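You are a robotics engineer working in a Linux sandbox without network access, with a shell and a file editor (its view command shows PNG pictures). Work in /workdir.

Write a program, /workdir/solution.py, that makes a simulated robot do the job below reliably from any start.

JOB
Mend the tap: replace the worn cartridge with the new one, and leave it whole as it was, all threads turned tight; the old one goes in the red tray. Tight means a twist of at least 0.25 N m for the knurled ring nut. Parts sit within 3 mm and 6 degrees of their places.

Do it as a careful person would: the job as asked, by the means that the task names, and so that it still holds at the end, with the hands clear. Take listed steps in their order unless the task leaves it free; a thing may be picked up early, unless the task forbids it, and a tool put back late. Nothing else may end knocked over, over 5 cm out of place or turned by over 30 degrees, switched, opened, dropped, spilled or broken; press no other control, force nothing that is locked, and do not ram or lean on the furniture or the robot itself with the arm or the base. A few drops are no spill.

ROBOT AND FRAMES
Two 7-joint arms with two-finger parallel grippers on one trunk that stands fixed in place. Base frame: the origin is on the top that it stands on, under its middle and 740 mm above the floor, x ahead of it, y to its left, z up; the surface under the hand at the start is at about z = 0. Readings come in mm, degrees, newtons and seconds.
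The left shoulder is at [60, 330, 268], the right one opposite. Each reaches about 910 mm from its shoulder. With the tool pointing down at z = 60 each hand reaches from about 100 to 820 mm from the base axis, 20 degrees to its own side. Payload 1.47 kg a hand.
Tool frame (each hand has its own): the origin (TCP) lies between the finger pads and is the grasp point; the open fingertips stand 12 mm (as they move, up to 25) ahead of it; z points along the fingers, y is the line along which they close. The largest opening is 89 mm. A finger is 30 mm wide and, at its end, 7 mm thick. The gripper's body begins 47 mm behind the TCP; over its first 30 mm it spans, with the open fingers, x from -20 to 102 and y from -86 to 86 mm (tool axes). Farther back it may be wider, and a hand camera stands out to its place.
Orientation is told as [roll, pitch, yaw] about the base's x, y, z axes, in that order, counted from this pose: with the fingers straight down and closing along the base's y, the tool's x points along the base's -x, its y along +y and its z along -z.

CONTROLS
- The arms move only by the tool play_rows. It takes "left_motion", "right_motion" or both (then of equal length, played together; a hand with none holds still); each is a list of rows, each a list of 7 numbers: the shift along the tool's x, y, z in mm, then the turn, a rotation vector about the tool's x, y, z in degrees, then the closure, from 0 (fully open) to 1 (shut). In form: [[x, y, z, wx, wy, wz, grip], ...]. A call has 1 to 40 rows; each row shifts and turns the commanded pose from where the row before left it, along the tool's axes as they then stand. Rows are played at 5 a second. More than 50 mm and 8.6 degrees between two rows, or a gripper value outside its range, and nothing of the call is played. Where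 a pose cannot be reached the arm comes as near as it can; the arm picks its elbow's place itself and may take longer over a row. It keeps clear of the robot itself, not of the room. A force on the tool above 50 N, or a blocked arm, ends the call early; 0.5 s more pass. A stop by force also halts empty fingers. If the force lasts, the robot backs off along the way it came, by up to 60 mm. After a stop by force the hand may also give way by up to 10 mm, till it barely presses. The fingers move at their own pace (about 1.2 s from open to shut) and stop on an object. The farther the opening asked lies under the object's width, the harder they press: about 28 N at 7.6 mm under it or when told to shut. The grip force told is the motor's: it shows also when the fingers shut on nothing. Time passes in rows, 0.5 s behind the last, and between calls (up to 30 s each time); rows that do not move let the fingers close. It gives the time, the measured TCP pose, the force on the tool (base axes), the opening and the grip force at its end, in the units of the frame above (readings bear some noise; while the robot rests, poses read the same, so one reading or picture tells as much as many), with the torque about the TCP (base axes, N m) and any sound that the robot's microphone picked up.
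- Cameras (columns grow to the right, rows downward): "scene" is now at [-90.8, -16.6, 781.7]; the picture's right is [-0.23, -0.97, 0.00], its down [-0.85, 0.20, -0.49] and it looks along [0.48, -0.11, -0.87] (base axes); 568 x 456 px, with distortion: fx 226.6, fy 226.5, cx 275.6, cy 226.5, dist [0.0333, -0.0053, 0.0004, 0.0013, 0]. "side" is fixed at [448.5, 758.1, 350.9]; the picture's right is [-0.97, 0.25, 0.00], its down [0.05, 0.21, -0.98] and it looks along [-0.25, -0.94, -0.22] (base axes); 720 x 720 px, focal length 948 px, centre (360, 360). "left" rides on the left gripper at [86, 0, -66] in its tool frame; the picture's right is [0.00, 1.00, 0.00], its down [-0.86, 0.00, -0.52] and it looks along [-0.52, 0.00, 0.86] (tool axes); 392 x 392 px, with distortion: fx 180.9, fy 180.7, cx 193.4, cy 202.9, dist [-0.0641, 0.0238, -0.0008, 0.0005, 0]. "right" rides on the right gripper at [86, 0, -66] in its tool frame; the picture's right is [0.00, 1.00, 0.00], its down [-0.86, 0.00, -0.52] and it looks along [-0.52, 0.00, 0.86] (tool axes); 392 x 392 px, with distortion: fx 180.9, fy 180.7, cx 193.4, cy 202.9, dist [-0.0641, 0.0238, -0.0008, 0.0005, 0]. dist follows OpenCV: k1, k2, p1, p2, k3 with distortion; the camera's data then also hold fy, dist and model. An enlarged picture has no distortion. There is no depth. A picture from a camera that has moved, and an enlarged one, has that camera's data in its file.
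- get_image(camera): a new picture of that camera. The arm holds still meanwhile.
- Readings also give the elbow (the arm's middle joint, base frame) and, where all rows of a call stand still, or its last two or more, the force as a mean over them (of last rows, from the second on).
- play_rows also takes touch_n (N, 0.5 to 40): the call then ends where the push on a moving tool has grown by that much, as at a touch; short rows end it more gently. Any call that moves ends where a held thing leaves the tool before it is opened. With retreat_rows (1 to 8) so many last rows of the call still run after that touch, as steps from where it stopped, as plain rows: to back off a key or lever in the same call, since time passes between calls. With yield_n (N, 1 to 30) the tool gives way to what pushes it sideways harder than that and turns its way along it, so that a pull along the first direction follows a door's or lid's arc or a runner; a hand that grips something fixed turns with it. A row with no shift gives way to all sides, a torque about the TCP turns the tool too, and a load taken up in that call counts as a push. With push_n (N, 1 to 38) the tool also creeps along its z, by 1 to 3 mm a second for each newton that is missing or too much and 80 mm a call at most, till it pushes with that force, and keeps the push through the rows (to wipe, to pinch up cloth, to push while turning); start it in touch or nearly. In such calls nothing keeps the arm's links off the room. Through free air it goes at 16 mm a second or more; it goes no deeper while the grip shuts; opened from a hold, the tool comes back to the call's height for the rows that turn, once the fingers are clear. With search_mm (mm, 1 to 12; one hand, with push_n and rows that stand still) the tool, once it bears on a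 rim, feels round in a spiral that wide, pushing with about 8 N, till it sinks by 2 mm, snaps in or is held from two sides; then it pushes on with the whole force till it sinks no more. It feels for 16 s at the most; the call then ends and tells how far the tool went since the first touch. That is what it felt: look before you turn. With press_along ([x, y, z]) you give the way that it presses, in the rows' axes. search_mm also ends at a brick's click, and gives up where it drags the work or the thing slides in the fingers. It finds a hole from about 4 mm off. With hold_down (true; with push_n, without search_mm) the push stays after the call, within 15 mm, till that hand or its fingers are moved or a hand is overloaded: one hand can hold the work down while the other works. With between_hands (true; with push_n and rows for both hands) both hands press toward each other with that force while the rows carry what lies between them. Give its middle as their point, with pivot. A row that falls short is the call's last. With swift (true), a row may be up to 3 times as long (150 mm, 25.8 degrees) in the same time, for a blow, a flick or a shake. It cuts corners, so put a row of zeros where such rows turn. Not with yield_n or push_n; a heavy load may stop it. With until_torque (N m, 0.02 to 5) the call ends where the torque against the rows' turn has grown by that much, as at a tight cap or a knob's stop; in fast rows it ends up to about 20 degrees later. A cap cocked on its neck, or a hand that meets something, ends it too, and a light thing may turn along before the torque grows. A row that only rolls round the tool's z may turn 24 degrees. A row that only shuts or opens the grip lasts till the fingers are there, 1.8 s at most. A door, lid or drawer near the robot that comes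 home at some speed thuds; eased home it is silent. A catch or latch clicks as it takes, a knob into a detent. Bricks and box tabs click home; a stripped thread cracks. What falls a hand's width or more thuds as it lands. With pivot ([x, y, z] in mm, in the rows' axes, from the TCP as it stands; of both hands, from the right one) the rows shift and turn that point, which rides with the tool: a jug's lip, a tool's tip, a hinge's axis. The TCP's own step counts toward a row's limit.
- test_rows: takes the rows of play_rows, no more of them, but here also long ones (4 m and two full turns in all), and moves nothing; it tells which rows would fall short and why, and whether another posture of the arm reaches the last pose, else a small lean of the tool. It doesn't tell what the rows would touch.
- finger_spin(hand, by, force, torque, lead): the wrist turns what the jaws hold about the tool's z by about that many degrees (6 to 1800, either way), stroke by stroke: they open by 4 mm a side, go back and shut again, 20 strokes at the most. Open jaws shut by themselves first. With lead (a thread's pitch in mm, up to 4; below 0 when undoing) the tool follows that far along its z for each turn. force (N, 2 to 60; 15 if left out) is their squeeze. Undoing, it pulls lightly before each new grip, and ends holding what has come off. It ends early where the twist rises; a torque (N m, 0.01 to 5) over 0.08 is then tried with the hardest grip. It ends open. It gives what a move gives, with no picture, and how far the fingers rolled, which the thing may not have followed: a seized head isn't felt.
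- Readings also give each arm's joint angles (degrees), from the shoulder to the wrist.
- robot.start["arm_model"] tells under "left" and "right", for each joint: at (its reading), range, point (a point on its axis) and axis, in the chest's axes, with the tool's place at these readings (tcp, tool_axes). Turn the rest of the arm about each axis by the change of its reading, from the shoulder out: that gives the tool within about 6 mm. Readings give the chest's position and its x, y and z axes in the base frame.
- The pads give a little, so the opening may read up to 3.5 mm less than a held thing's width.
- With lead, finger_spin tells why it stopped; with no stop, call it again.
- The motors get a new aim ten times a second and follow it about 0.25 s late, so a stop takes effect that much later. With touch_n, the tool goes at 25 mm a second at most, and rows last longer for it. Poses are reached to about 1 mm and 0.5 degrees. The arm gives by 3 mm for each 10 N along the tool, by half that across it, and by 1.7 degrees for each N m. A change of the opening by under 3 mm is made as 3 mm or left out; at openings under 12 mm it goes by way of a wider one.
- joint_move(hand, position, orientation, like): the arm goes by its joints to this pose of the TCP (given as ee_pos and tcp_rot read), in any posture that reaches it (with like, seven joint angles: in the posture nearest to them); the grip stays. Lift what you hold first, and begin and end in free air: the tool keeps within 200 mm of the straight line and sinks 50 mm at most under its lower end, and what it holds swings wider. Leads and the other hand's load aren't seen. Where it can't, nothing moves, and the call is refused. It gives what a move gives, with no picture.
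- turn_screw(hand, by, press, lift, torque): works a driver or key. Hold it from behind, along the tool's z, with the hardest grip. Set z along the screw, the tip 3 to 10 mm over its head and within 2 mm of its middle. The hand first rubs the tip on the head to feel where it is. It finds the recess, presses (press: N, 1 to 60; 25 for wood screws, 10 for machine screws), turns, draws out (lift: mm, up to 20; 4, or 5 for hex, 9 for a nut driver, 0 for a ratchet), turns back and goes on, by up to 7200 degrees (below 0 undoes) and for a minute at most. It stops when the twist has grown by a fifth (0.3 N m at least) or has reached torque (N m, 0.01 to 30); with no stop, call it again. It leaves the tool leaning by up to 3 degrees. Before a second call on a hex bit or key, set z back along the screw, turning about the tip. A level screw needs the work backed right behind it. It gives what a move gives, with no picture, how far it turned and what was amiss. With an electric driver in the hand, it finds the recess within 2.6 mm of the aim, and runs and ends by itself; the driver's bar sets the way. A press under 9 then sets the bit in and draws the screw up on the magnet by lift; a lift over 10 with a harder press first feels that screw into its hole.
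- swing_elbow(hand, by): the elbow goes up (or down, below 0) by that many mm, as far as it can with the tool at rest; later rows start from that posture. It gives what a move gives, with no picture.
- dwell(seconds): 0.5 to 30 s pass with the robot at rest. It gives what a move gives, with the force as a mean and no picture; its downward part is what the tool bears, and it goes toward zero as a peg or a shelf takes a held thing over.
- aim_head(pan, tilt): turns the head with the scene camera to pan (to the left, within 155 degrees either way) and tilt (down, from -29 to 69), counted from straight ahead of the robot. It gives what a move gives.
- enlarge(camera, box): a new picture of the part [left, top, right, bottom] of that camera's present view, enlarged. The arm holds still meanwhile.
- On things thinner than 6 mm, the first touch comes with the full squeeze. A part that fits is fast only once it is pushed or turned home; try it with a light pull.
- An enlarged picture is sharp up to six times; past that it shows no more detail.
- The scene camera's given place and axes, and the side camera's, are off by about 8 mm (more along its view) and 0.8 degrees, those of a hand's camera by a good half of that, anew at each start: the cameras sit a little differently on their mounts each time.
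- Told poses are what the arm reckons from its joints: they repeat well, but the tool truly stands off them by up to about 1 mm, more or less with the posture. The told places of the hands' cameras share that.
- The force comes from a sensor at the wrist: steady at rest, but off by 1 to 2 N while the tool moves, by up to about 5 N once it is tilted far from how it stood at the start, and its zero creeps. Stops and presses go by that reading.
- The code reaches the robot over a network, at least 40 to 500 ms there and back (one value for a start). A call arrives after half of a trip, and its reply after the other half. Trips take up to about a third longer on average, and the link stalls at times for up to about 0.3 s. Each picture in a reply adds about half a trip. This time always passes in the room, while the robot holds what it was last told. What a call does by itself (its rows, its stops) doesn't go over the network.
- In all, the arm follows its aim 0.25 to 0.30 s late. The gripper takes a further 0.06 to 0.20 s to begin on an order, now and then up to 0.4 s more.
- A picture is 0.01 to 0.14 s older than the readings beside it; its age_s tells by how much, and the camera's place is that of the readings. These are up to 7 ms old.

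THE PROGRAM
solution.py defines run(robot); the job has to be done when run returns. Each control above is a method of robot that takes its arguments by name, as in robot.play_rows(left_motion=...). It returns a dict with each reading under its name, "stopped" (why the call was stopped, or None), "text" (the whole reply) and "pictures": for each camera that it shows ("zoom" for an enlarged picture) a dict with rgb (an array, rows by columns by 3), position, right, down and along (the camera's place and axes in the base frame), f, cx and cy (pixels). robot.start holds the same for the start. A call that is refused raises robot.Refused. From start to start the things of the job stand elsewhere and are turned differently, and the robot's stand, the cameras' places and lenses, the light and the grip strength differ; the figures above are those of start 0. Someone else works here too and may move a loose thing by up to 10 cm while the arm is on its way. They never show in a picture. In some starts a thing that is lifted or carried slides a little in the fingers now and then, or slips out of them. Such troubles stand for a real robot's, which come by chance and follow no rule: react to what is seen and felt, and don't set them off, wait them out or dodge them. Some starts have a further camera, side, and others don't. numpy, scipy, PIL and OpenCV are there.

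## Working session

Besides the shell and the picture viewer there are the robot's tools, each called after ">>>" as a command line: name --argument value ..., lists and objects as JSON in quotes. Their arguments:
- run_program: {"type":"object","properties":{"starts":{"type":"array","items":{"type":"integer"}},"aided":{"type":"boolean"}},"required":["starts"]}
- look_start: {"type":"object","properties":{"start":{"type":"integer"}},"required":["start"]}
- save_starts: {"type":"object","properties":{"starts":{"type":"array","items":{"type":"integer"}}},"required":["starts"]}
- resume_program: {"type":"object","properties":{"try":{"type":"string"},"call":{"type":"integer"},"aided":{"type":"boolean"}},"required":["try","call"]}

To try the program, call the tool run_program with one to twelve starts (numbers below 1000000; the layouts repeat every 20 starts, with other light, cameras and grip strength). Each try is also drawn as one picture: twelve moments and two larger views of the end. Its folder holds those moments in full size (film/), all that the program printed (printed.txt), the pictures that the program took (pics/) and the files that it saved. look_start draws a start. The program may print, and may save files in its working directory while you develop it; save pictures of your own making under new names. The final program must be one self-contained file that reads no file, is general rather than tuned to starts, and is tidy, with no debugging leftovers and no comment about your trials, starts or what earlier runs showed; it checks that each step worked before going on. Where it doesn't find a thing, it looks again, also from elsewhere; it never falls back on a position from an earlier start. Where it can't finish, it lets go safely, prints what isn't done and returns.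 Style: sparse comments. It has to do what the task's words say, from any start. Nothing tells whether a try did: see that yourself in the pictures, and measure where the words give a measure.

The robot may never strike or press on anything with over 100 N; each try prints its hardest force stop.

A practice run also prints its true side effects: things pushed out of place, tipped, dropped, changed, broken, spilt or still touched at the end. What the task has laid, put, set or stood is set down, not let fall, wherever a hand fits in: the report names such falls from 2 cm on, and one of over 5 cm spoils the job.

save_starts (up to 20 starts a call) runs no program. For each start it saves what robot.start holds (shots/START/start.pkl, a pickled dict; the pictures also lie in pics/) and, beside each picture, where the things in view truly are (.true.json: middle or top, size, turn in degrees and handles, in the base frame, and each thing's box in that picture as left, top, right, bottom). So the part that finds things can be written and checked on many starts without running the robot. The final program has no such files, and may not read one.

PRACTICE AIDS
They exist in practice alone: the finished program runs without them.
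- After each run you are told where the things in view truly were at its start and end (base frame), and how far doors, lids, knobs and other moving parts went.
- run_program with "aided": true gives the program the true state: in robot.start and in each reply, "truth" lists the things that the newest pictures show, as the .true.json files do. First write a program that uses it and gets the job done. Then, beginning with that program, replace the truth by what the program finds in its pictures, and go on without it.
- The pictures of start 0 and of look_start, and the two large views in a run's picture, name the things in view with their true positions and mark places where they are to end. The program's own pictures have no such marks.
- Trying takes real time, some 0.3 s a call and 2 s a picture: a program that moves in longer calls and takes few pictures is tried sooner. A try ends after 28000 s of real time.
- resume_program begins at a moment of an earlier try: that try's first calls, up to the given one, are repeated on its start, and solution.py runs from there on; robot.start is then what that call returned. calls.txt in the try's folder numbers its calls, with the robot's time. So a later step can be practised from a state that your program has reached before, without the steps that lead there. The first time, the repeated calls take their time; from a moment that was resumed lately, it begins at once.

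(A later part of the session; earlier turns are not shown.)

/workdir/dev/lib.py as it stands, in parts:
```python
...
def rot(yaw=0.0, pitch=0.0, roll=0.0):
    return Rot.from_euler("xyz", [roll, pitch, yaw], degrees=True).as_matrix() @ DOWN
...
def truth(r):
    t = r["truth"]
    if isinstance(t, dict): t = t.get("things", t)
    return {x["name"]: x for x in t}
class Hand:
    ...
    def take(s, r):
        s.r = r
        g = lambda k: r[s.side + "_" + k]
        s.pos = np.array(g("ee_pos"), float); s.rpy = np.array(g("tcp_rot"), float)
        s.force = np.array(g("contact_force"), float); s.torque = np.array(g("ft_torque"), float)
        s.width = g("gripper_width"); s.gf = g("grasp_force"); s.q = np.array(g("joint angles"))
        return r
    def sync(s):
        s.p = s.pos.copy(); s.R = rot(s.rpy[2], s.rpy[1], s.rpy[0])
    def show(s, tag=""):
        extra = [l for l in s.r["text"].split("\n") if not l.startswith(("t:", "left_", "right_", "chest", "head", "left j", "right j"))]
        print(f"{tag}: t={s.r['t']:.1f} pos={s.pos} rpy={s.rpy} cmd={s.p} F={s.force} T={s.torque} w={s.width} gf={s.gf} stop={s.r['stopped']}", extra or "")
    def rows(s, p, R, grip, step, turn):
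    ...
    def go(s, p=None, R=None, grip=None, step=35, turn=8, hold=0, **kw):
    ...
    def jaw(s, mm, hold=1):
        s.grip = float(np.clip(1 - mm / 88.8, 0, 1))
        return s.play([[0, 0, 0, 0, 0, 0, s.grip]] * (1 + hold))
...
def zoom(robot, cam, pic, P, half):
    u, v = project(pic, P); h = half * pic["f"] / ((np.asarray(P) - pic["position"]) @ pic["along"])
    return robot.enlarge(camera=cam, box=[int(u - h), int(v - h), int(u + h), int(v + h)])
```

View /tmp/a.png

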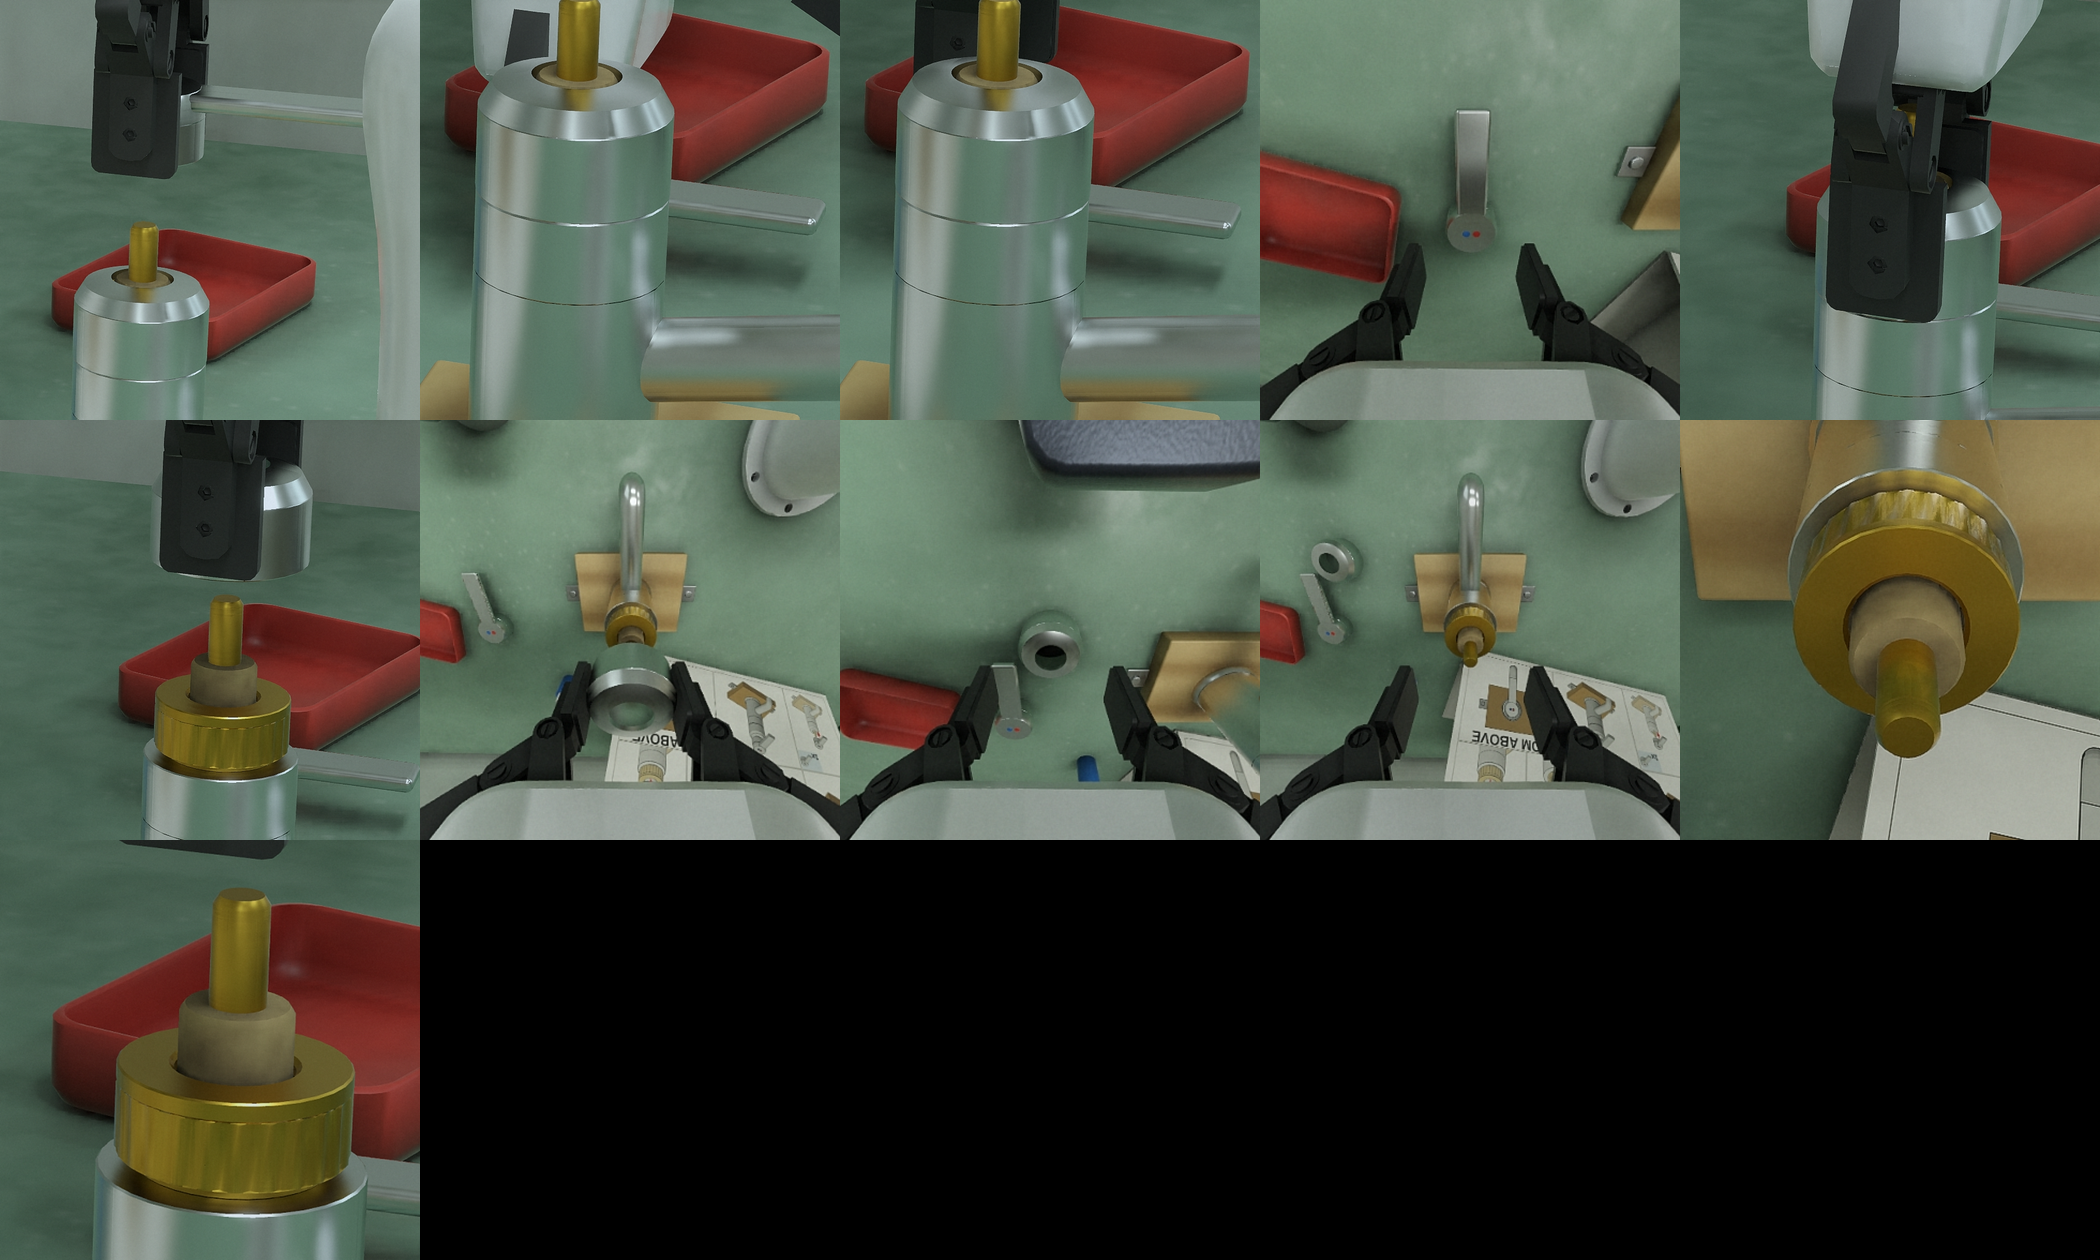

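```bash
cd /workdir; python3 - <<'E'
s=open('dev/lib.py').read()
s=s.replace('''stop={s.r['stopped']}", extra or "")''','''", [e[:260] for e in extra] or "")''').replace(" cmd={s.p}"," cz={s.p[2]:.1f}")
open('dev/lib.py','w').write(s)
E
cat > dev/e3.py <<'E'
def run(robot):
    side = robot.get_image(camera="side")["pictures"]["side"]
    tap = np.array([220., 150, 0])
    R = Hand(robot, "right")
    R.go(tap + [0, 0, 200], rot(-100), grip=1 - 60 / 88.8); R.go(None, rot(-200))
    R.go(tap + [0, 0, 132], step=15, touch_n=5); R.show("down")
    R.jaw(0, 3); R.show("shut")
    y = -200
    for d in (2, 2, 2, 4, 10, 20, 40, 40, 40, 40):
        y += d
        R.go(None, rot(y), hold=2, turn=4); R.show("turn")
    zoom(robot, "side", side, tap + [0, 0, 130], 40)
    r = R.take(robot.finger_spin(hand="right", by=-1080, force=30, lead=-2)); R.show("spin"); print(r["text"][-700:])
    r = zoom(robot, "side", side, tap + [0, 0, 130], 40); print(truth(r).get("knurled ring nut"))
E
./mk dev/e3.py
```

```text
(no output)
```

>>> resume_program --try "runs/004_start1" --call 65 --aided true

```text
start 1: the program ran to its end; ended at 199 s after 18 calls; force stops 0; side effects: none; picture: runs/005_start1/film.png
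truly, at the start (base frame, mm): new cartridge middle [393.0, 35.0, 39.0], turned 47.0 degrees; chrome dome middle [220.0, 150.0, 122.0], turned -90.0 degrees; mixer lever middle [186.0, 150.0, 158.0], turned -90.0 degrees; worn cartridge middle [218.0, 150.0, 121.0], turned -90.0 degrees; scrap top [271.0, -191.0, 4.0], turned -107.0 degrees; leaflet middle [462.0, 320.0, 133.0], turned -106.0 degrees; red tray middle [271.0, -191.0, 13.0], turned -107.0 degrees
truly, at the end (base frame, mm): new cartridge middle [393.0, 35.0, 39.0], turned 47.0 degrees; knurled ring nut middle [220.0, 150.0, 121.0], turned -169.0 degrees; chrome dome middle [171.0, -20.0, 17.0], turned -90.0 degrees; mixer lever middle [239.0, -59.0, 14.0], turned -90.0 degrees; worn cartridge middle [219.0, 150.0, 121.0], turned -90.0 degrees; scrap top [271.0, -191.0, 4.0], turned -107.0 degrees; leaflet middle [462.0, 320.0, 133.0], turned -106.0 degrees; red tray middle [271.0, -191.0, 13.0], turned -107.0 degrees
59.9] cz=132.0 F=[ 0.2 -0.2  0.2] T=[ 0.02  0.02 -0.01] w=60.1 gf=0.0  
shut: t=109.0 pos=[219.9 149.8 131.8] rpy=[  0.1  -0.1 159.9] cz=132.0 F=[0.3 0.2 0.2] T=[ 0.06  0.03 -0.01] w=44.9 gf=27.2  
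turn: t=110.5 pos=[219.9 149.8 131.8] rpy=[  0.1  -0.1 161.7] cz=132.0 F=[-0.7 -1.8  1.5] T=[ 0.16  0.02 -0.06] w=44.9 gf=27.5  
turn: t=111.9 pos=[219.9 149.8 131.7] rpy=[  0.1  -0.1 163.8] cz=132.0 F=[-0.8 -1.9  1.1] T=[ 0.22  0.02 -0.08] w=44.9 gf=28.0  
turn: t=113.3 pos=[219.9 149.8 131.6] rpy=[  0.   -0.1 165.8] cz=132.0 F=[ 0.4  2.2 -0.1] T=[-0.16 -0.05  0.  ] w=44.9 gf=27.4  
turn: t=114.8 pos=[219.9 149.8 131.6] rpy=[  0.1  -0.1 170.1] cz=132.0 F=[ 0.  -0.7  0.1] T=[ 0.49 -0.08  0.  ] w=44.9 gf=27.2  
turn: t=116.7 pos=[219.9 149.7 131.5] rpy=[  0.1  -0.1 179.8] cz=132.0 F=[-0.3  0.5  0. ] T=[ 0.42 -0.01  0.01] w=44.9 gf=27.2  
turn: t=119.1 pos=[219.9 149.6 131.6] rpy=[   0.    -0.1 -159.8] cz=132.0 F=[ 0.3 -1.3  1.6] T=[-0.24 -0.16 -0.04] w=44.9 gf=27.4  
turn: t=122.6 pos=[220.  149.5 131.7] rpy=[   0.    -0.1 -120. ] cz=132.0 F=[ 0.5  0.9 -0.1] T=[0.14 0.15 0.02] w=44.9 gf=27.5  
turn: t=125.8 pos=[220.2 149.5 131.9] rpy=[  0.   -0.1 -80.1] cz=132.0 F=[ 0.   0.4 -0.2] T=[ 0.15 -0.24  0.01] w=44.9 gf=27.8  
turn: t=129.1 pos=[220.3 149.6 132. ] rpy=[  0.   -0.1 -40. ] cz=132.0 F=[-0.6 -1.8  1. ] T=[ 0.32 -0.17 -0.02] w=44.9 gf=27.5  
turn: t=132.3 pos=[220.3 149.7 132. ] rpy=[ 0.  -0.2  0. ] cz=132.0 F=[ 0.1 -1.8  1.6] T=[-0.01 -0.08 -0.05] w=44.9 gf=28.0  
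spin: t=198.5 pos=[220.2 150.2 135.9] rpy=[ 0.2  0.  79.9] cz=132.0 F=[ 0.3 -0.1 -0.1] T=[-0.01  0.02 -0.01] w=67.1 gf=0.1  ['fingers rolled: -800.0', 'strokes: 5']
0.24, 0.06, -0.09]
left_ft_torque: [0.0, 0.03, 0.01]
left_gripper_width: 88.9
left_grasp_force: 0.0
left_joint angles: [49.0, -58.1, -30.9, 125.2, -27.1, 106.9, -157.1]
left_elbow: [-67.0, 517.8, 461.0]
right_ee_pos: [220.2, 150.2, 135.9]
right_tcp_rot: [0.2, 0.0, 79.9]
right_contact_force: [0.3, -0.1, -0.1]
right_mean force: [0.29, -0.11, -0.09]
right_ft_torque: [-0.01, 0.02, -0.01]
right_gripper_width: 67.1
right_grasp_force: 0.1
right_joint angles: [19.6, 22.2, 56.1, 115.8, -22.7, 53.7, -172.3]
right_elbow: [175.1, -242.9, 528.1]
chest position: [-0.1, 0.2, 267.9]
chest axes: [[1.0, 0.0, 0.0], [0.0, 1.0, 0.0], [0.0, 0.0, 1.0]]
head pan, tilt: [-2.3, 62.4]
fingers rolled: -800.0
strokes: 5
{'name': 'knurled ring nut', 'centre': [220.0, 150.0, 121.0], 'size': [44.0, 44.0, 18.0], 'yaw': -169.0, 'tilt': 0, 'foot_top_z': [112.0, 130.0]}
```

```bash
cd /workdir; cat > dev/e4.py <<'E'
def run(robot):
    side = robot.get_image(camera="side")["pictures"]["side"]
    tap = np.array([220., 150, 0])
    R = Hand(robot, "right")
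    R.go(tap + [0, 0, 135], rot(0))
    r = R.take(robot.finger_spin(hand="right", by=-1080, force=30, lead=-1.5)); R.show("spin"); R.sync()
    r = zoom(robot, "side", side, tap + [0, 0, 130], 40); print(truth(r).get("knurled ring nut"))
    if R.width < 50:
        R.grip = 1
        R.go(R.p + [0, 0, 4], step=2, touch_n=6); R.show("lift")
        R.go(tap + [0, 0, 205], step=10, touch_n=8); R.show("lift")
        r = zoom(robot, "side", side, tap + [0, 0, 130], 40); print(truth(r).get("knurled ring nut"))
        r = zoom(robot, "side", side, tap + [0, 0, 190], 40)
        R.go(None, rot(0))
        r = robot.get_image(camera="right")
        zoom(robot, "right", r["pictures"]["right"], tap + [0, 0, 125], 35)
E
./mk dev/e4.py; tail -1 runs/005_start1/calls.txt
```

```text
83 198.8 s enlarge
```

>>> resume_program --try "runs/005_start1" --call 83 --aided true

```text
start 1: the program ran to its end; ended at 232 s after 11 calls; force stops 0; side effects: tp nut is still touched; picture: runs/006_start1/film.png
truly, at the start (base frame, mm): new cartridge middle [393.0, 35.0, 39.0], turned 47.0 degrees; chrome dome middle [220.0, 150.0, 122.0], turned -90.0 degrees; mixer lever middle [186.0, 150.0, 158.0], turned -90.0 degrees; worn cartridge middle [218.0, 150.0, 121.0], turned -90.0 degrees; scrap top [271.0, -191.0, 4.0], turned -107.0 degrees; leaflet middle [462.0, 320.0, 133.0], turned -106.0 degrees; red tray middle [271.0, -191.0, 13.0], turned -107.0 degrees
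truly, at the end (base frame, mm): new cartridge middle [393.0, 35.0, 39.0], turned 47.0 degrees; knurled ring nut middle [221.0, 150.0, 191.0], turned 11.0 degrees; chrome dome middle [171.0, -20.0, 17.0], turned -90.0 degrees; mixer lever middle [239.0, -59.0, 14.0], turned -90.0 degrees; worn cartridge middle [218.0, 150.0, 121.0], turned -90.0 degrees; scrap top [271.0, -191.0, 4.0], turned -107.0 degrees; leaflet middle [462.0, 320.0, 133.0], turned -106.0 degrees; red tray middle [271.0, -191.0, 13.0], turned -107.0 degrees
spin: t=221.9 pos=[219.8 149.4 140.5] rpy=[ 0.1  0.1 80.1] cz=135.0 F=[-0.1 -0.3 -1. ] T=[ 0.03 -0.04 -0.01] w=45.2 gf=27.7  ['fingers rolled: -260.0', 'strokes: 2', 'stopped: it has come off its thread and is still held']
{'name': 'knurled ring nut', 'centre': [220.0, 150.0, 126.0], 'size': [44.0, 44.0, 18.0], 'yaw': 91.0, 'tilt': 0, 'foot_top_z': [117.0, 135.0]}
lift: t=223.7 pos=[219.7 149.7 144.4] rpy=[ 0.1  0.1 80.1] cz=144.5 F=[ 0.3 -0.2 -0.9] T=[ 0.01  0.03 -0.02] w=45.2 gf=27.4  
lift: t=226.9 pos=[220.  150.4 205.1] rpy=[ 0.1  0.1 80.1] cz=205.0 F=[-0.1  0.1 -0.8] T=[-0.04 -0.03 -0.01] w=45.2 gf=27.2  
{'name': 'knurled ring nut', 'centre': [220.0, 151.0, 191.0], 'size': [44.0, 44.0, 18.0], 'yaw': 91.0, 'tilt': 0, 'foot_top_z': [182.0, 200.0]}
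```

```bash
cd /workdir; cat > show.py <<'E'
import sys,glob
from PIL import Image, ImageDraw
# usage: show.py size cols files...
sz,cols=int(sys.argv[1]),int(sys.argv[2]); fs=sys.argv[3:]
cols=min(cols,len(fs))
W=Image.new('RGB',(sz*cols,sz*((len(fs)+cols-1)//cols))); d=ImageDraw.Draw(W)
for k,f in enumerate(fs):
    im=Image.open(f).convert('RGB'); s=sz/max(im.size)
    W.paste(im.resize((int(im.width*s),int(im.height*s)),Image.LANCZOS),(sz*(k%cols),sz*(k//cols)))
    d.text((sz*(k%cols)+3,sz*(k//cols)+3),f.replace('runs/','').replace('pics/','').replace('.png',''),fill=(255,255,0))
W.save('/tmp/a.png')
E
python3 show.py 480 4 $(ls runs/006_start1/pics/*zoom.png | tail -4); tail -1 runs/006_start1/calls.txt
```

```text
94 231.6 s enlarge
```

View /tmp/a.png

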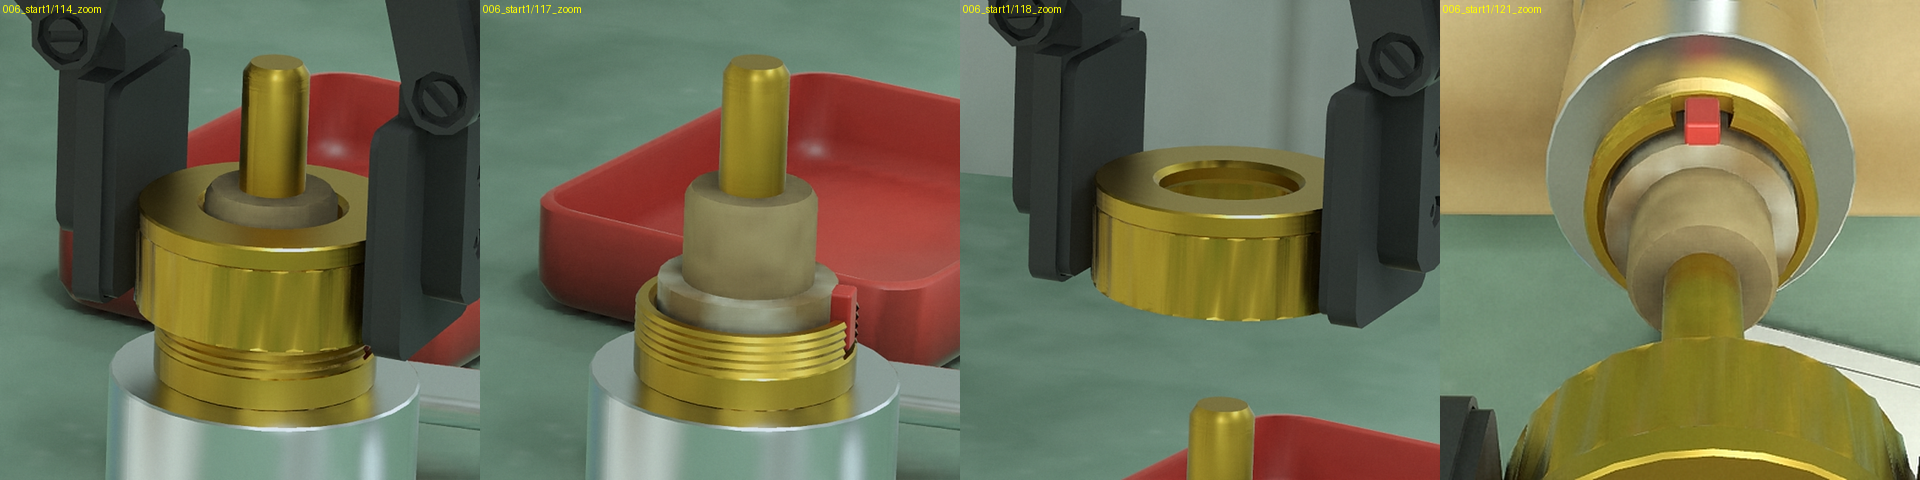

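```bash
cd /workdir; cat > dev/e5.py <<'E'
def run(robot):
    side = robot.get_image(camera="side")["pictures"]["side"]
    tap = np.array([220., 150, 0])
    R = Hand(robot, "right"); R.grip = 1
    c = np.array([290., 20, 0])
    R.go(c + [0, 0, 205], rot(0)); R.go(c + [0, 0, 35]); R.go(c + [0, 0, 15], step=1.5, touch_n=3); R.show("nut down")
    R.jaw(60); R.go(c + [0, 0, 80], step=10)
    r = robot.get_image(camera="right"); zoom(robot, "right", r["pictures"]["right"], c + [0, 0, 10], 40)
    R.go(c + [0, 0, 210], grip=1 - 40 / 88.8); R.go(tap + [0, 0, 210])
    R.go(tap + [0, 0, 149], step=15, touch_n=5); R.show("down")
    R.jaw(0, 3); R.show("shut")
    zoom(robot, "side", side, tap + [0, 0, 135], 40)
    for k in range(6):
        R.go(R.p + [0, 0, 2], hold=2); R.show("pull")
    R.go(tap + [0, 0, 215], step=8, touch_n=10); R.show("out")
    r = robot.get_image(camera="right"); zoom(robot, "right", r["pictures"]["right"], tap + [0, 0, 117], 30)
    zoom(robot, "right", r["pictures"]["right"], R.pos + [0, 0, -30], 45)
    zoom(robot, "side", side, tap + [0, 0, 150], 55)
    t = np.array([271., -191, 0])
    R.go(t + [0, 0, 215]); R.go(t + [0, 0, 85]); R.go(t + [0, 0, 60], step=1.5, touch_n=3); R.show("in tray")
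    R.jaw(45); R.go(t + [0, 0, 200], step=20)
    r = robot.get_image(camera="right"); print(truth(r).get("worn cartridge"))
    n = np.array([393., 35, 0])
    R.go(n + [86, 0, 150], rot(0))
    r = robot.get_image(camera="right"); zoom(robot, "right", r["pictures"]["right"], n + [0, 0, 40], 30)
    R.go(n + [0, 0, 150], rot(-90))
    r = robot.get_image(camera="right"); zoom(robot, "right", r["pictures"]["right"], n + [0, 0, 40], 45)
E
./mk dev/e5.py
```

```text
(no output)
```

>>> resume_program --try "runs/006_start1" --call 94 --aided true

```text
start 1: the program ran to its end; ended at 287 s after 36 calls; force stops 0; side effects: none; picture: runs/007_start1/film.png
truly, at the start (base frame, mm): new cartridge middle [393.0, 35.0, 39.0], turned 47.0 degrees; chrome dome middle [220.0, 150.0, 122.0], turned -90.0 degrees; mixer lever middle [186.0, 150.0, 158.0], turned -90.0 degrees; worn cartridge middle [218.0, 150.0, 121.0], turned -90.0 degrees; scrap top [271.0, -191.0, 4.0], turned -107.0 degrees; leaflet middle [462.0, 320.0, 133.0], turned -106.0 degrees; red tray middle [271.0, -191.0, 13.0], turned -107.0 degrees
truly, at the end (base frame, mm): new cartridge middle [393.0, 35.0, 39.0], turned 47.0 degrees; knurled ring nut middle [290.0, 21.0, 9.0], turned 11.0 degrees; chrome dome middle [171.0, -20.0, 17.0], turned -90.0 degrees; mixer lever middle [239.0, -59.0, 14.0], turned -90.0 degrees; worn cartridge middle [269.0, -191.0, 43.0], turned -90.0 degrees; scrap top [271.0, -191.0, 4.0], turned -107.0 degrees; red tray middle [271.0, -191.0, 13.0], turned -107.0 degrees; leaflet middle [462.0, 320.0, 133.0], turned -106.0 degrees
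nut down: t=238.9 pos=[290.   20.6  23.7] rpy=[0.  0.  0.1] cz=23.7 F=[0.5 0.1 0.3] T=[-0.01  0.   -0.01] w=45.2 gf=27.8  ["stopped in row 10 (right hand): the force on the tool changed by as much as was asked; the commanded pose now lies on the row's line, as far along as the tool got"]
down: t=250.3 pos=[219.7 149.4 149.1] rpy=[0.  0.  0.1] cz=149.0 F=[ 0.  -0.3  0.1] T=[ 0.03 -0.01 -0.02] w=40.6 gf=0.0  
shut: t=252.6 pos=[219.5 149.8 149.2] rpy=[0.1 0.  0.1] cz=149.0 F=[-0.1  0.   1. ] T=[ 0.03 -0.04 -0.04] w=21.8 gf=27.6  
pull: t=254.5 pos=[219.5 149.7 149.2] rpy=[0.1 0.  0.1] cz=151.0 F=[ 0.4  1.3 -5.2] T=[ 0.11 -0.02 -0.02] w=21.8 gf=28.4  
pull: t=255.9 pos=[219.4 149.2 151.1] rpy=[0.  0.1 0.1] cz=153.0 F=[ 0.2 -0.4 -6.3] T=[ 0.    0.05 -0.02] w=21.8 gf=28.0  
pull: t=257.4 pos=[219.3 149.2 153. ] rpy=[0.  0.  0.1] cz=155.0 F=[ 0.3  0.  -6.1] T=[ 0.01  0.04 -0.02] w=21.8 gf=28.3  
pull: t=258.8 pos=[219.5 149.2 155.4] rpy=[0.  0.  0.1] cz=157.0 F=[ 0.2  0.  -6.5] T=[ 0.04  0.   -0.02] w=21.8 gf=28.0  
pull: t=260.3 pos=[219.3 149.2 157.2] rpy=[0.1 0.  0.1] cz=159.0 F=[ 0.2  0.4 -6.6] T=[ 0.01  0.   -0.02] w=21.8 gf=28.5  
pull: t=261.8 pos=[219.5 149.3 159.1] rpy=[0.1 0.  0.1] cz=161.0 F=[ 0.4  0.7 -6.8] T=[-0.02  0.03 -0.02] w=21.8 gf=28.0  
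out: t=264.8 pos=[220.3 149.4 215.2] rpy=[0.  0.  0.1] cz=215.0 F=[ 0.2 -0.1 -0.5] T=[-0.01  0.02 -0.02] w=21.8 gf=27.6  
in tray: t=274.3 pos=[ 269.6 -191.5   71.1] rpy=[0.  0.  0.1] cz=71.1 F=[ 0.1 -0.2  0.3] T=[ 0.   -0.01 -0.02] w=21.8 gf=27.9  ["stopped in row 12 (right hand): the force on the tool changed by as much as was asked; the commanded pose now lies on the row's line, as far along as the tool got"]
{'name': 'worn cartridge', 'centre': [269.0, -191.0, 43.0], 'size': [30.0, 33.0, 78.0], 'yaw': -90.0, 'tilt': 0, 'foot_top_z': [4.0, 82.0]}
```

```bash
cd /workdir; python3 show.py 420 5 $(ls runs/007_start1/pics/*{zoom,right}.png | sort| tail -n +2 | grep -v 000_ ); tail -1 runs/007_start1/calls.txt
```

```text
130 286.6 s enlarge
```

View /tmp/a.png

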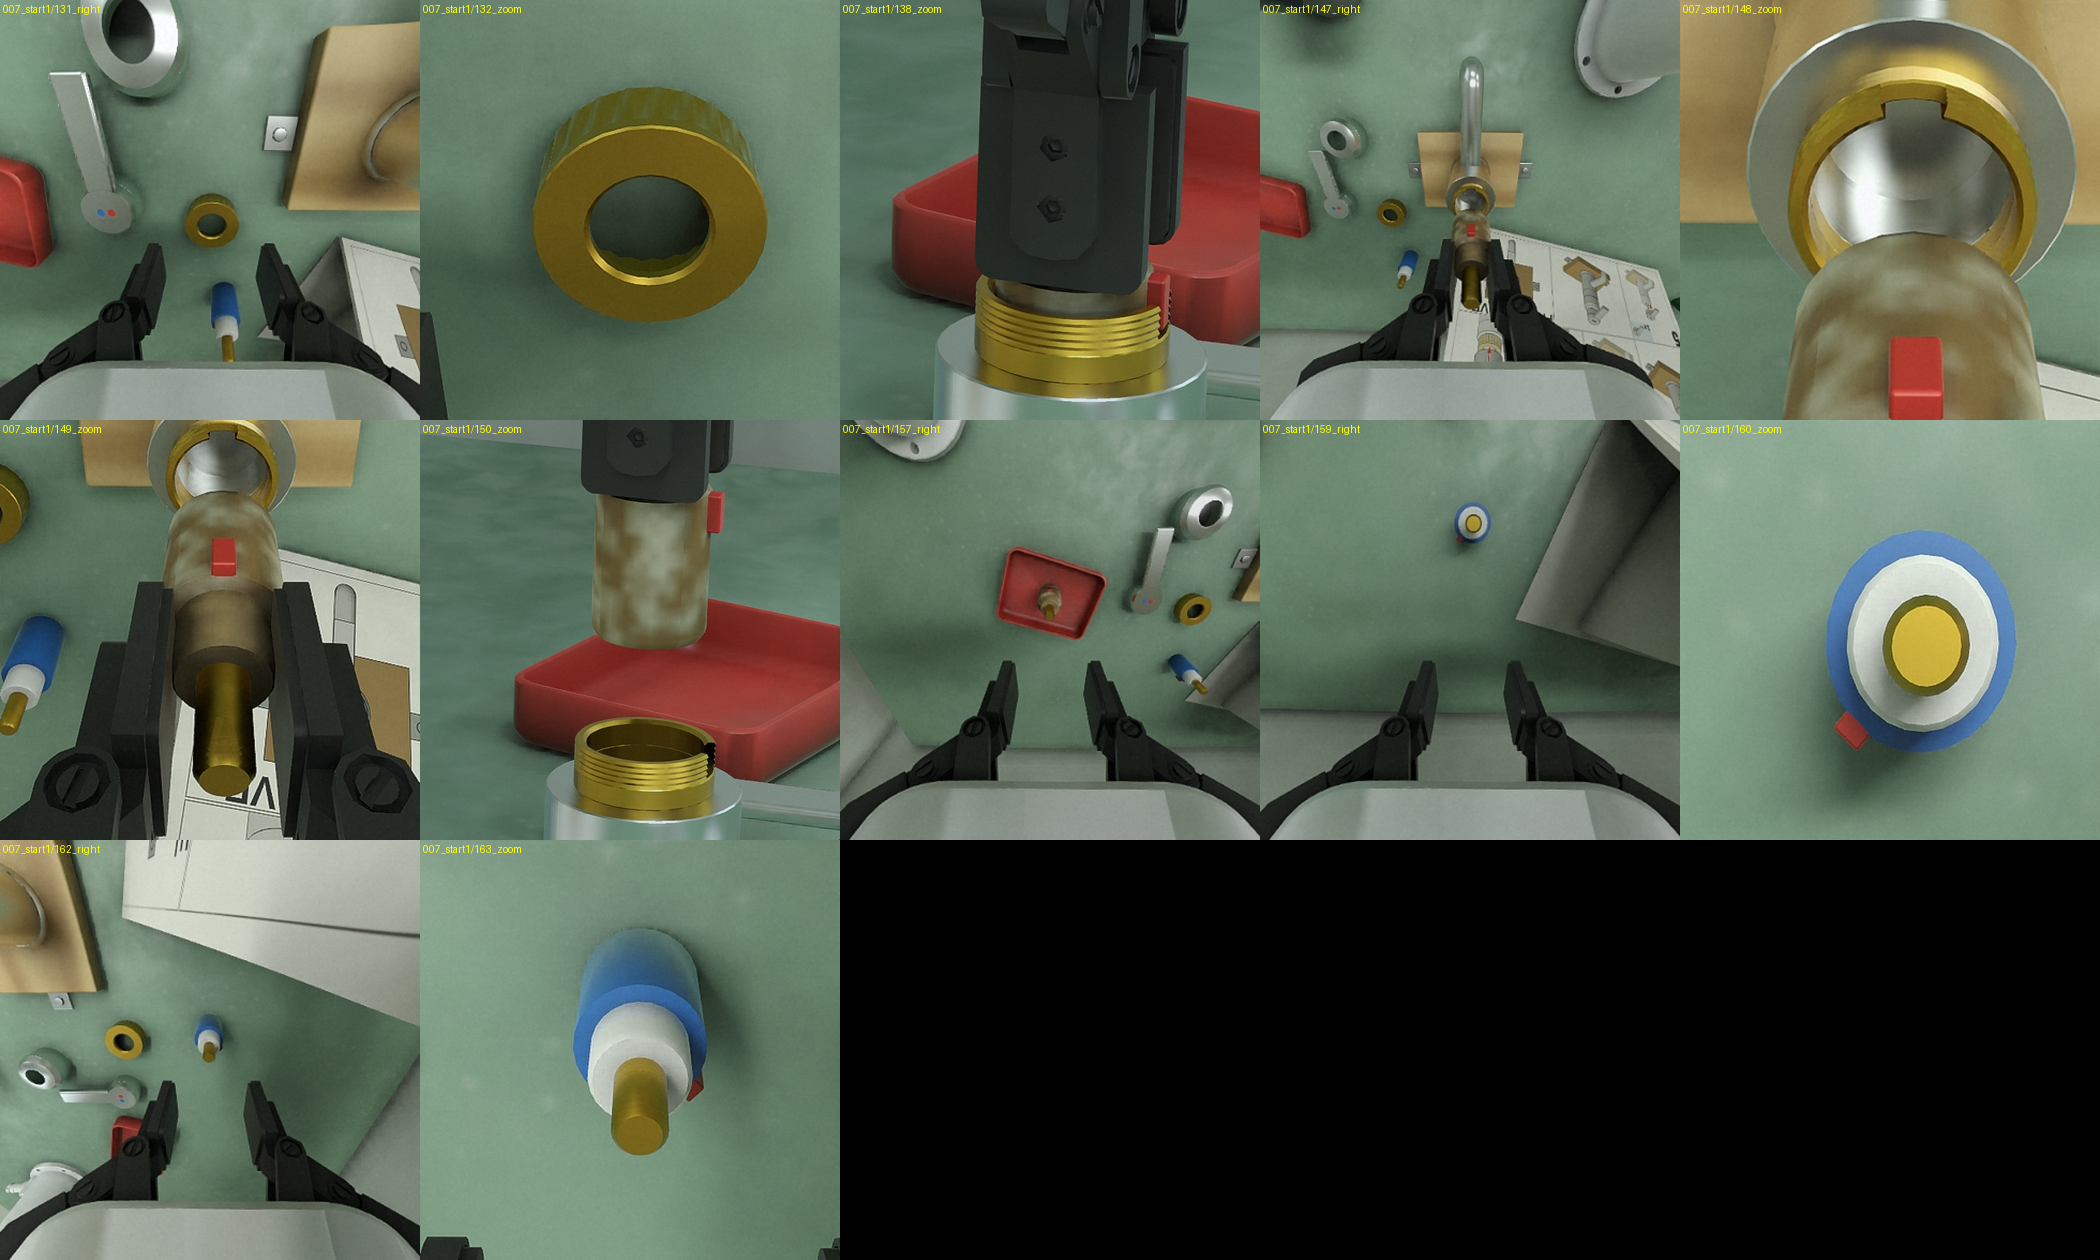

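```bash
cd /workdir; sed -i 's/\[e\[:260\] for e in extra\]/[e.replace("(right hand): the force on the tool changed by as much as was asked; the commanded pose now lies on the row\x27s line, as far along as the tool got","TOUCH")[:260] for e in extra]/' dev/lib.py; cat > dev/e6.py <<'E'
def run(robot):
    side = robot.get_image(camera="side")["pictures"]["side"]
    tap = np.array([220., 150, 0])
    R = Hand(robot, "right")
    n = np.array([391.9, 36, 0])
    R.go(n + [0, 0, 150], rot(-223)); R.go(n + [0, 0, 67], step=15, touch_n=5); R.jaw(0, 2); R.show("shut")
    R.go(n + [0, 0, 215], step=20); R.go(None, rot(-100)); R.go(tap + [0, 0, 215], rot(0))
    r = robot.get_image(camera="right"); zoom(robot, "right", r["pictures"]["right"], R.pos + [0, 0, -30], 45); print(truth(r).get("new cartridge"))
    R.go(tap + [0, 0, 190]); R.go(tap + [0, 0, 160], step=2, touch_n=3); R.show("in")
    for k in range(9):
        R.go(R.p + [0, 0, -2], hold=2); R.show("push")
        if R.force[2] > 25: break
    R.jaw(40); R.go(tap + [0, 0, 205], step=15)
    r = robot.get_image(camera="right"); zoom(robot, "right", r["pictures"]["right"], tap + [0, 0, 135], 40); print(truth(r).get("new cartridge"))
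    c = np.array([290., 20.6, 0])
    R.go(c + [0, 0, 205], rot(0), grip=1 - 60 / 88.8); R.go(c + [0, 0, 24.5], step=20); R.jaw(0, 2); R.show("nut")
    R.go(c + [0, 0, 205]); R.go(tap + [0, 0, 205]); R.go(tap + [0, 0, 180], step=10)
    R.go(tap + [0, 0, 130], step=2, touch_n=3); R.show("nut touch")
    r = zoom(robot, "side", side, tap + [0, 0, 130], 40); print(truth(r).get("knurled ring nut"))
    for k in range(3):
        r = R.take(robot.finger_spin(hand="right", by=720, force=30, lead=1.5, torque=0.4)); R.show("spin"); R.sync()
        r = zoom(robot, "side", side, tap + [0, 0, 130], 40); print(truth(r).get("knurled ring nut"))
        if R.r["stopped"]: break
E
./mk dev/e6.py
```

```text
(no output)
```

>>> resume_program --try "runs/007_start1" --call 130 --aided true

```text
start 1: the program ran to its end; ended at 501 s after 38 calls; force stops 0; side effects: none; picture: runs/008_start1/film.png
truly, at the start (base frame, mm): new cartridge middle [393.0, 35.0, 39.0], turned 47.0 degrees; chrome dome middle [220.0, 150.0, 122.0], turned -90.0 degrees; mixer lever middle [186.0, 150.0, 158.0], turned -90.0 degrees; worn cartridge middle [218.0, 150.0, 121.0], turned -90.0 degrees; scrap top [271.0, -191.0, 4.0], turned -107.0 degrees; leaflet middle [462.0, 320.0, 133.0], turned -106.0 degrees; red tray middle [271.0, -191.0, 13.0], turned -107.0 degrees
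truly, at the end (base frame, mm): new cartridge middle [219.0, 150.0, 133.0], turned -101.0 degrees; knurled ring nut middle [221.0, 150.0, 129.0], turned 9.0 degrees; chrome dome middle [171.0, -20.0, 17.0], turned -90.0 degrees; mixer lever middle [239.0, -59.0, 14.0], turned -90.0 degrees; worn cartridge middle [269.0, -191.0, 43.0], turned -90.0 degrees; scrap top [271.0, -191.0, 4.0], turned -107.0 degrees; leaflet middle [486.0, 303.0, 133.0], turned -99.0 degrees; red tray middle [271.0, -191.0, 13.0], turned -107.0 degrees
 t=314.7 pos=[219.8 150.8 180.2] rpy=[-0.2 -0.2 -0.4] cz=177.1 F=[-0.6 -2.5  5.9] T=[-0.1   0.03 -0.01] w=21.8 gf=28.3  
push: t=316.1 pos=[219.8 150.3 178.6] rpy=[-0.2 -0.1 -0.4] cz=175.1 F=[-0.6 -2.6  5.6] T=[-0.13  0.05  0.01] w=21.8 gf=28.2  
push: t=317.6 pos=[219.5 150.8 176.6] rpy=[-0.2 -0.2 -0.4] cz=173.1 F=[-0.5 -2.9  6.1] T=[-0.16  0.05  0.  ] w=21.8 gf=28.3  
push: t=319.1 pos=[220.  150.8 174.7] rpy=[-0.3 -0.2 -0.4] cz=171.1 F=[-0.2 -2.8  6.2] T=[-0.18  0.05  0.  ] w=21.8 gf=28.0  
push: t=320.6 pos=[219.9 150.6 172.1] rpy=[-0.3 -0.1  0. ] cz=169.1 F=[-0.1 -2.2  5.5] T=[-0.17  0.06 -0.04] w=21.8 gf=28.1  
push: t=322.0 pos=[219.8 150.4 170.8] rpy=[-0.2 -0.2  0.1] cz=167.1 F=[ 0.  -1.5  6.1] T=[-0.08  0.07  0.  ] w=21.8 gf=28.2  
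push: t=323.4 pos=[219.9 150.7 168.7] rpy=[-0.3 -0.1  0. ] cz=165.1 F=[-0.2 -3.   6.2] T=[-0.08  0.06 -0.01] w=21.8 gf=27.3  
push: t=324.9 pos=[219.8 150.7 166.8] rpy=[-0.3 -0.2  0. ] cz=163.1 F=[-0.3 -3.2  6.3] T=[-0.12  0.05  0.  ] w=21.8 gf=27.9  
{'name': 'new cartridge', 'centre': [219.0, 151.0, 139.0], 'size': [30.0, 33.0, 78.0], 'yaw': -90.0, 'tilt': 0, 'foot_top_z': [100.0, 178.0]}
nut: t=336.0 pos=[290.9  20.8  24. ] rpy=[-0.1  0.3  0.6] cz=24.5 F=[ 0.6 -0.2 -0.1] T=[-0.03  0.02  0.  ] w=45.2 gf=27.1  
nut touch: t=345.6 pos=[220.7 149.7 150. ] rpy=[0.  0.1 0.5] cz=150.0 F=[ 0.6  0.4 -0.1] T=[0.   0.06 0.  ] w=45.2 gf=27.2  ['stopped in row 17 TOUCH']
{'name': 'knurled ring nut', 'centre': [220.0, 150.0, 135.0], 'size': [44.0, 44.0, 18.0], 'yaw': 12.0, 'tilt': 0, 'foot_top_z': [126.0, 144.0]}
spin: t=390.1 pos=[220.5 149.  148.7] rpy=[  -0.1   -0.2 -179.9] cz=150.0 F=[ 0.   0.  -0.1] T=[-0.02 -0.02 -0.02] w=67.5 gf=0.0  ['fingers rolled: 720.0', 'strokes: 5']
{'name': 'knurled ring nut', 'centre': [221.0, 149.0, 133.0], 'size': [44.0, 44.0, 18.0], 'yaw': 11.0, 'tilt': 0, 'foot_top_z': [124.0, 142.0]}
spin: t=445.6 pos=[220.1 148.7 146.9] rpy=[ -0.1  -0.6 179.9] cz=148.7 F=[ 0.  -0.1  0. ] T=[ 0.   -0.03  0.  ] w=67.5 gf=0.2  ['fingers rolled: 720.0', 'strokes: 5']
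{'name': 'knurled ring nut', 'centre': [220.0, 149.0, 131.0], 'size': [44.0, 44.0, 18.0], 'yaw': 11.0, 'tilt': 1, 'foot_top_z': [122.0, 141.0]}
spin: t=500.2 pos=[220.5 149.8 146. ] rpy=[  0.   -0.2 179.6] cz=146.9 F=[ 0.2 -0.2 -0.2] T=[ 0.01  0.01 -0.01] w=67.1 gf=0.1  ['fingers rolled: 720.0', 'strokes: 5']
{'name': 'knurled ring nut', 'centre': [221.0, 150.0, 129.0], 'size': [44.0, 44.0, 18.0], 'yaw': 9.0, 'tilt': 1, 'foot_top_z': [120.0, 139.0]}
```

```bash
cd /workdir; sed -n 128,152p runs/008_start1/calls.txt | cut -c1-100; head -3 runs/008_start1/printed.txt | cut -c1-250
```

```text
128 285.7 s play_rows
129 286.1 s get_image
130 286.6 s enlarge
131 287.0 s get_image
132 291.4 s play_rows
133 295.6 s play_rows
134 297.8 s play_rows
135 300.2 s play_rows
136 304.3 s play_rows
137 307.7 s play_rows
138 308.0 s get_image
139 308.5 s enlarge
140 309.6 s play_rows
141 311.6 s play_rows
142 313.2 s play_rows
143 314.7 s play_rows
144 316.1 s play_rows
145 317.6 s play_rows
146 319.1 s play_rows
147 320.6 s play_rows
148 322.0 s play_rows
149 323.4 s play_rows
150 324.9 s play_rows
151 327.0 s play_rows
152 328.4 s play_rows
shut: t=297.8 pos=[391.7  35.5  66.5] rpy=[  0.1   0.  137. ] cz=67.0 F=[ 0.2 -0.1  0. ] T=[-0.01  0.03  0.  ] w=21.8 gf=27.7  
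{'name': 'new cartridge', 'centre': [218.0, 150.0, 187.0], 'size': [30.0, 33.0, 78.0], 'yaw': -90.0, 'tilt': 0, 'foot_top_z': [148.0, 226.0]}
in: t=311.6 pos=[219.6 150.6 181.1] rpy=[-0.2 -0.1 -0.4] cz=181.1 F=[0.4 0.3 0.2] T=[-0.03  0.03 -0.02] w=21.8 gf=27.8  ['stopped in row 6 TOUCH']
```

```bash
cd /workdir; cat > dev/e7.py <<'E'
def run(robot):
    side = robot.get_image(camera="side")["pictures"]["side"]
    tap = np.array([220., 150, 0])
    R = Hand(robot, "right"); R.grip = 1; R.p[2] = 163.1
    for k in range(9):
        R.go(R.p + [0, 0, -3], hold=2); R.show("push")
        if R.force[2] > 20: break
    R.go([*R.p[:2], R.pos[2]]); R.jaw(40); R.go(tap + [0, 0, 205], step=15)
    r = robot.get_image(camera="right"); zoom(robot, "right", r["pictures"]["right"], tap + [0, 0, 135], 40); print(truth(r).get("new cartridge"))
    c = np.array([290., 20.6, 0])
    R.go(c + [0, 0, 205], rot(0), grip=1 - 60 / 88.8); R.go(c + [0, 0, 24.5], step=20); R.jaw(0, 2); R.show("nut")
    R.go(c + [0, 0, 205]); R.go(tap + [0, 0, 205]); R.go(tap + [0, 0, 180], step=10)
    R.go(tap + [0, 0, 130], step=2, touch_n=3); R.show("nut touch")
    r = zoom(robot, "side", side, tap + [0, 0, 130], 40); print(truth(r).get("knurled ring nut"))
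    for k in range(4):
        r = R.take(robot.finger_spin(hand="right", by=720, force=30, lead=1.5, torque=0.4)); R.show("spin"); R.sync()
        r = zoom(robot, "side", side, tap + [0, 0, 130], 40); print(truth(r).get("knurled ring nut"))
        if "stopped" in R.r["text"]: break
E
./mk dev/e7.py
```

```text
(no output)
```

>>> resume_program --try "runs/008_start1" --call 150 --aided true

```text
start 1: the program ran to its end; ended at 447 s after 27 calls; force stops 0; side effects: none; picture: runs/009_start1/film.png
truly, at the start (base frame, mm): new cartridge middle [393.0, 35.0, 39.0], turned 47.0 degrees; chrome dome middle [220.0, 150.0, 122.0], turned -90.0 degrees; mixer lever middle [186.0, 150.0, 158.0], turned -90.0 degrees; worn cartridge middle [218.0, 150.0, 121.0], turned -90.0 degrees; scrap top [271.0, -191.0, 4.0], turned -107.0 degrees; leaflet middle [462.0, 320.0, 133.0], turned -106.0 degrees; red tray middle [271.0, -191.0, 13.0], turned -107.0 degrees
truly, at the end (base frame, mm): new cartridge middle [219.0, 150.0, 121.0], turned -90.0 degrees; knurled ring nut middle [220.0, 150.0, 117.0], turned 12.0 degrees; chrome dome middle [171.0, -20.0, 17.0], turned -90.0 degrees; mixer lever middle [239.0, -59.0, 14.0], turned -90.0 degrees; worn cartridge middle [269.0, -191.0, 43.0], turned -90.0 degrees; scrap top [271.0, -191.0, 4.0], turned -107.0 degrees; leaflet middle [486.0, 303.0, 133.0], turned -99.0 degrees; red tray middle [271.0, -191.0, 13.0], turned -107.0 degrees
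push: t=326.8 pos=[219.8 150.2 163.6] rpy=[-0.1 -0.2  0.1] cz=160.1 F=[-0.4 -1.6  6. ] T=[-0.07  0.03  0.01] w=21.8 gf=27.9  
push: t=328.3 pos=[219.7 150.7 160.8] rpy=[-0.3 -0.2  0.1] cz=157.1 F=[-0.5 -2.5  6.1] T=[-0.08  0.02 -0.01] w=21.8 gf=28.1  
push: t=329.7 pos=[219.8 150.8 157.8] rpy=[-0.3 -0.2  0.1] cz=154.1 F=[-0.5 -2.7  6.2] T=[-0.11  0.    0.  ] w=21.8 gf=28.4  
push: t=331.2 pos=[219.7 150.6 154.8] rpy=[-0.3 -0.2  0.1] cz=151.1 F=[-0.4 -2.9  6.2] T=[-0.14  0.03 -0.01] w=21.8 gf=27.8  
push: t=332.6 pos=[219.8 150.5 152.1] rpy=[-0.1 -0.2  0.1] cz=148.1 F=[-0.1 -2.   6.3] T=[-0.09  0.05  0.  ] w=21.8 gf=27.6  
push: t=334.1 pos=[219.7 150.5 148.7] rpy=[-0.1 -0.2  0.1] cz=145.1 F=[ 0.  -1.6  5.9] T=[-0.07  0.05  0.01] w=21.8 gf=27.8  
push: t=335.6 pos=[219.7 150.7 148.7] rpy=[-0.3 -0.2  0.1] cz=142.1 F=[-0.9 -6.2 12.2] T=[-0.19  0.11  0.01] w=21.8 gf=28.3  
push: t=337.0 pos=[219.7 150.7 148.6] rpy=[-0.2 -0.2  0.1] cz=139.1 F=[-1.5 -7.4 17.1] T=[-0.21  0.14  0.02] w=21.8 gf=27.8  
push: t=338.6 pos=[219.7 150.7 148.6] rpy=[-0.1 -0.2  0.2] cz=136.1 F=[ -2.5 -10.7  23. ] T=[-0.24  0.15  0.03] w=21.8 gf=28.2  
{'name': 'new cartridge', 'centre': [219.0, 150.0, 121.0], 'size': [30.0, 33.0, 78.0], 'yaw': -90.0, 'tilt': 0, 'foot_top_z': [82.0, 160.0]}
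nut: t=350.5 pos=[289.   20.1  23.7] rpy=[0.1 0.2 0. ] cz=24.5 F=[ 0.3 -0.2  0.3] T=[-0.01  0.01  0.  ] w=45.2 gf=27.0  
nut touch: t=361.6 pos=[218.9 149.8 136.4] rpy=[0.3 0.3 0. ] cz=136.4 F=[-0.5  0.1  0.1] T=[-0.03  0.04  0.02] w=45.2 gf=27.4  ['stopped in row 24 TOUCH']
{'name': 'knurled ring nut', 'centre': [220.0, 150.0, 121.0], 'size': [44.0, 44.0, 18.0], 'yaw': 11.0, 'tilt': 0, 'foot_top_z': [112.0, 130.0]}
spin: t=406.2 pos=[220.3 149.8 133.9] rpy=[ -0.7  -0.2 179.9] cz=136.4 F=[0.4 0.  0. ] T=[-0.01  0.03  0.  ] w=67.5 gf=0.1  ['fingers rolled: 720.0', 'strokes: 5']
{'name': 'knurled ring nut', 'centre': [220.0, 150.0, 118.0], 'size': [44.0, 44.0, 18.0], 'yaw': 10.0, 'tilt': 0, 'foot_top_z': [109.0, 127.0]}
spin: t=446.7 pos=[219.9 149.7 133.4] rpy=[  -0.5    0.4 -137. ] cz=133.9 F=[0.4 0.  0.1] T=[-0.01  0.03 -0.01] w=67.1 gf=0.0  ['fingers rolled: 369.0', 'strokes: 4', 'stopped: the twist at the wrist rose to the torque asked for']
{'name': 'knurled ring nut', 'centre': [220.0, 150.0, 117.0], 'size': [44.0, 44.0, 18.0], 'yaw': 12.0, 'tilt': 0, 'foot_top_z': [108.0, 126.0]}
```

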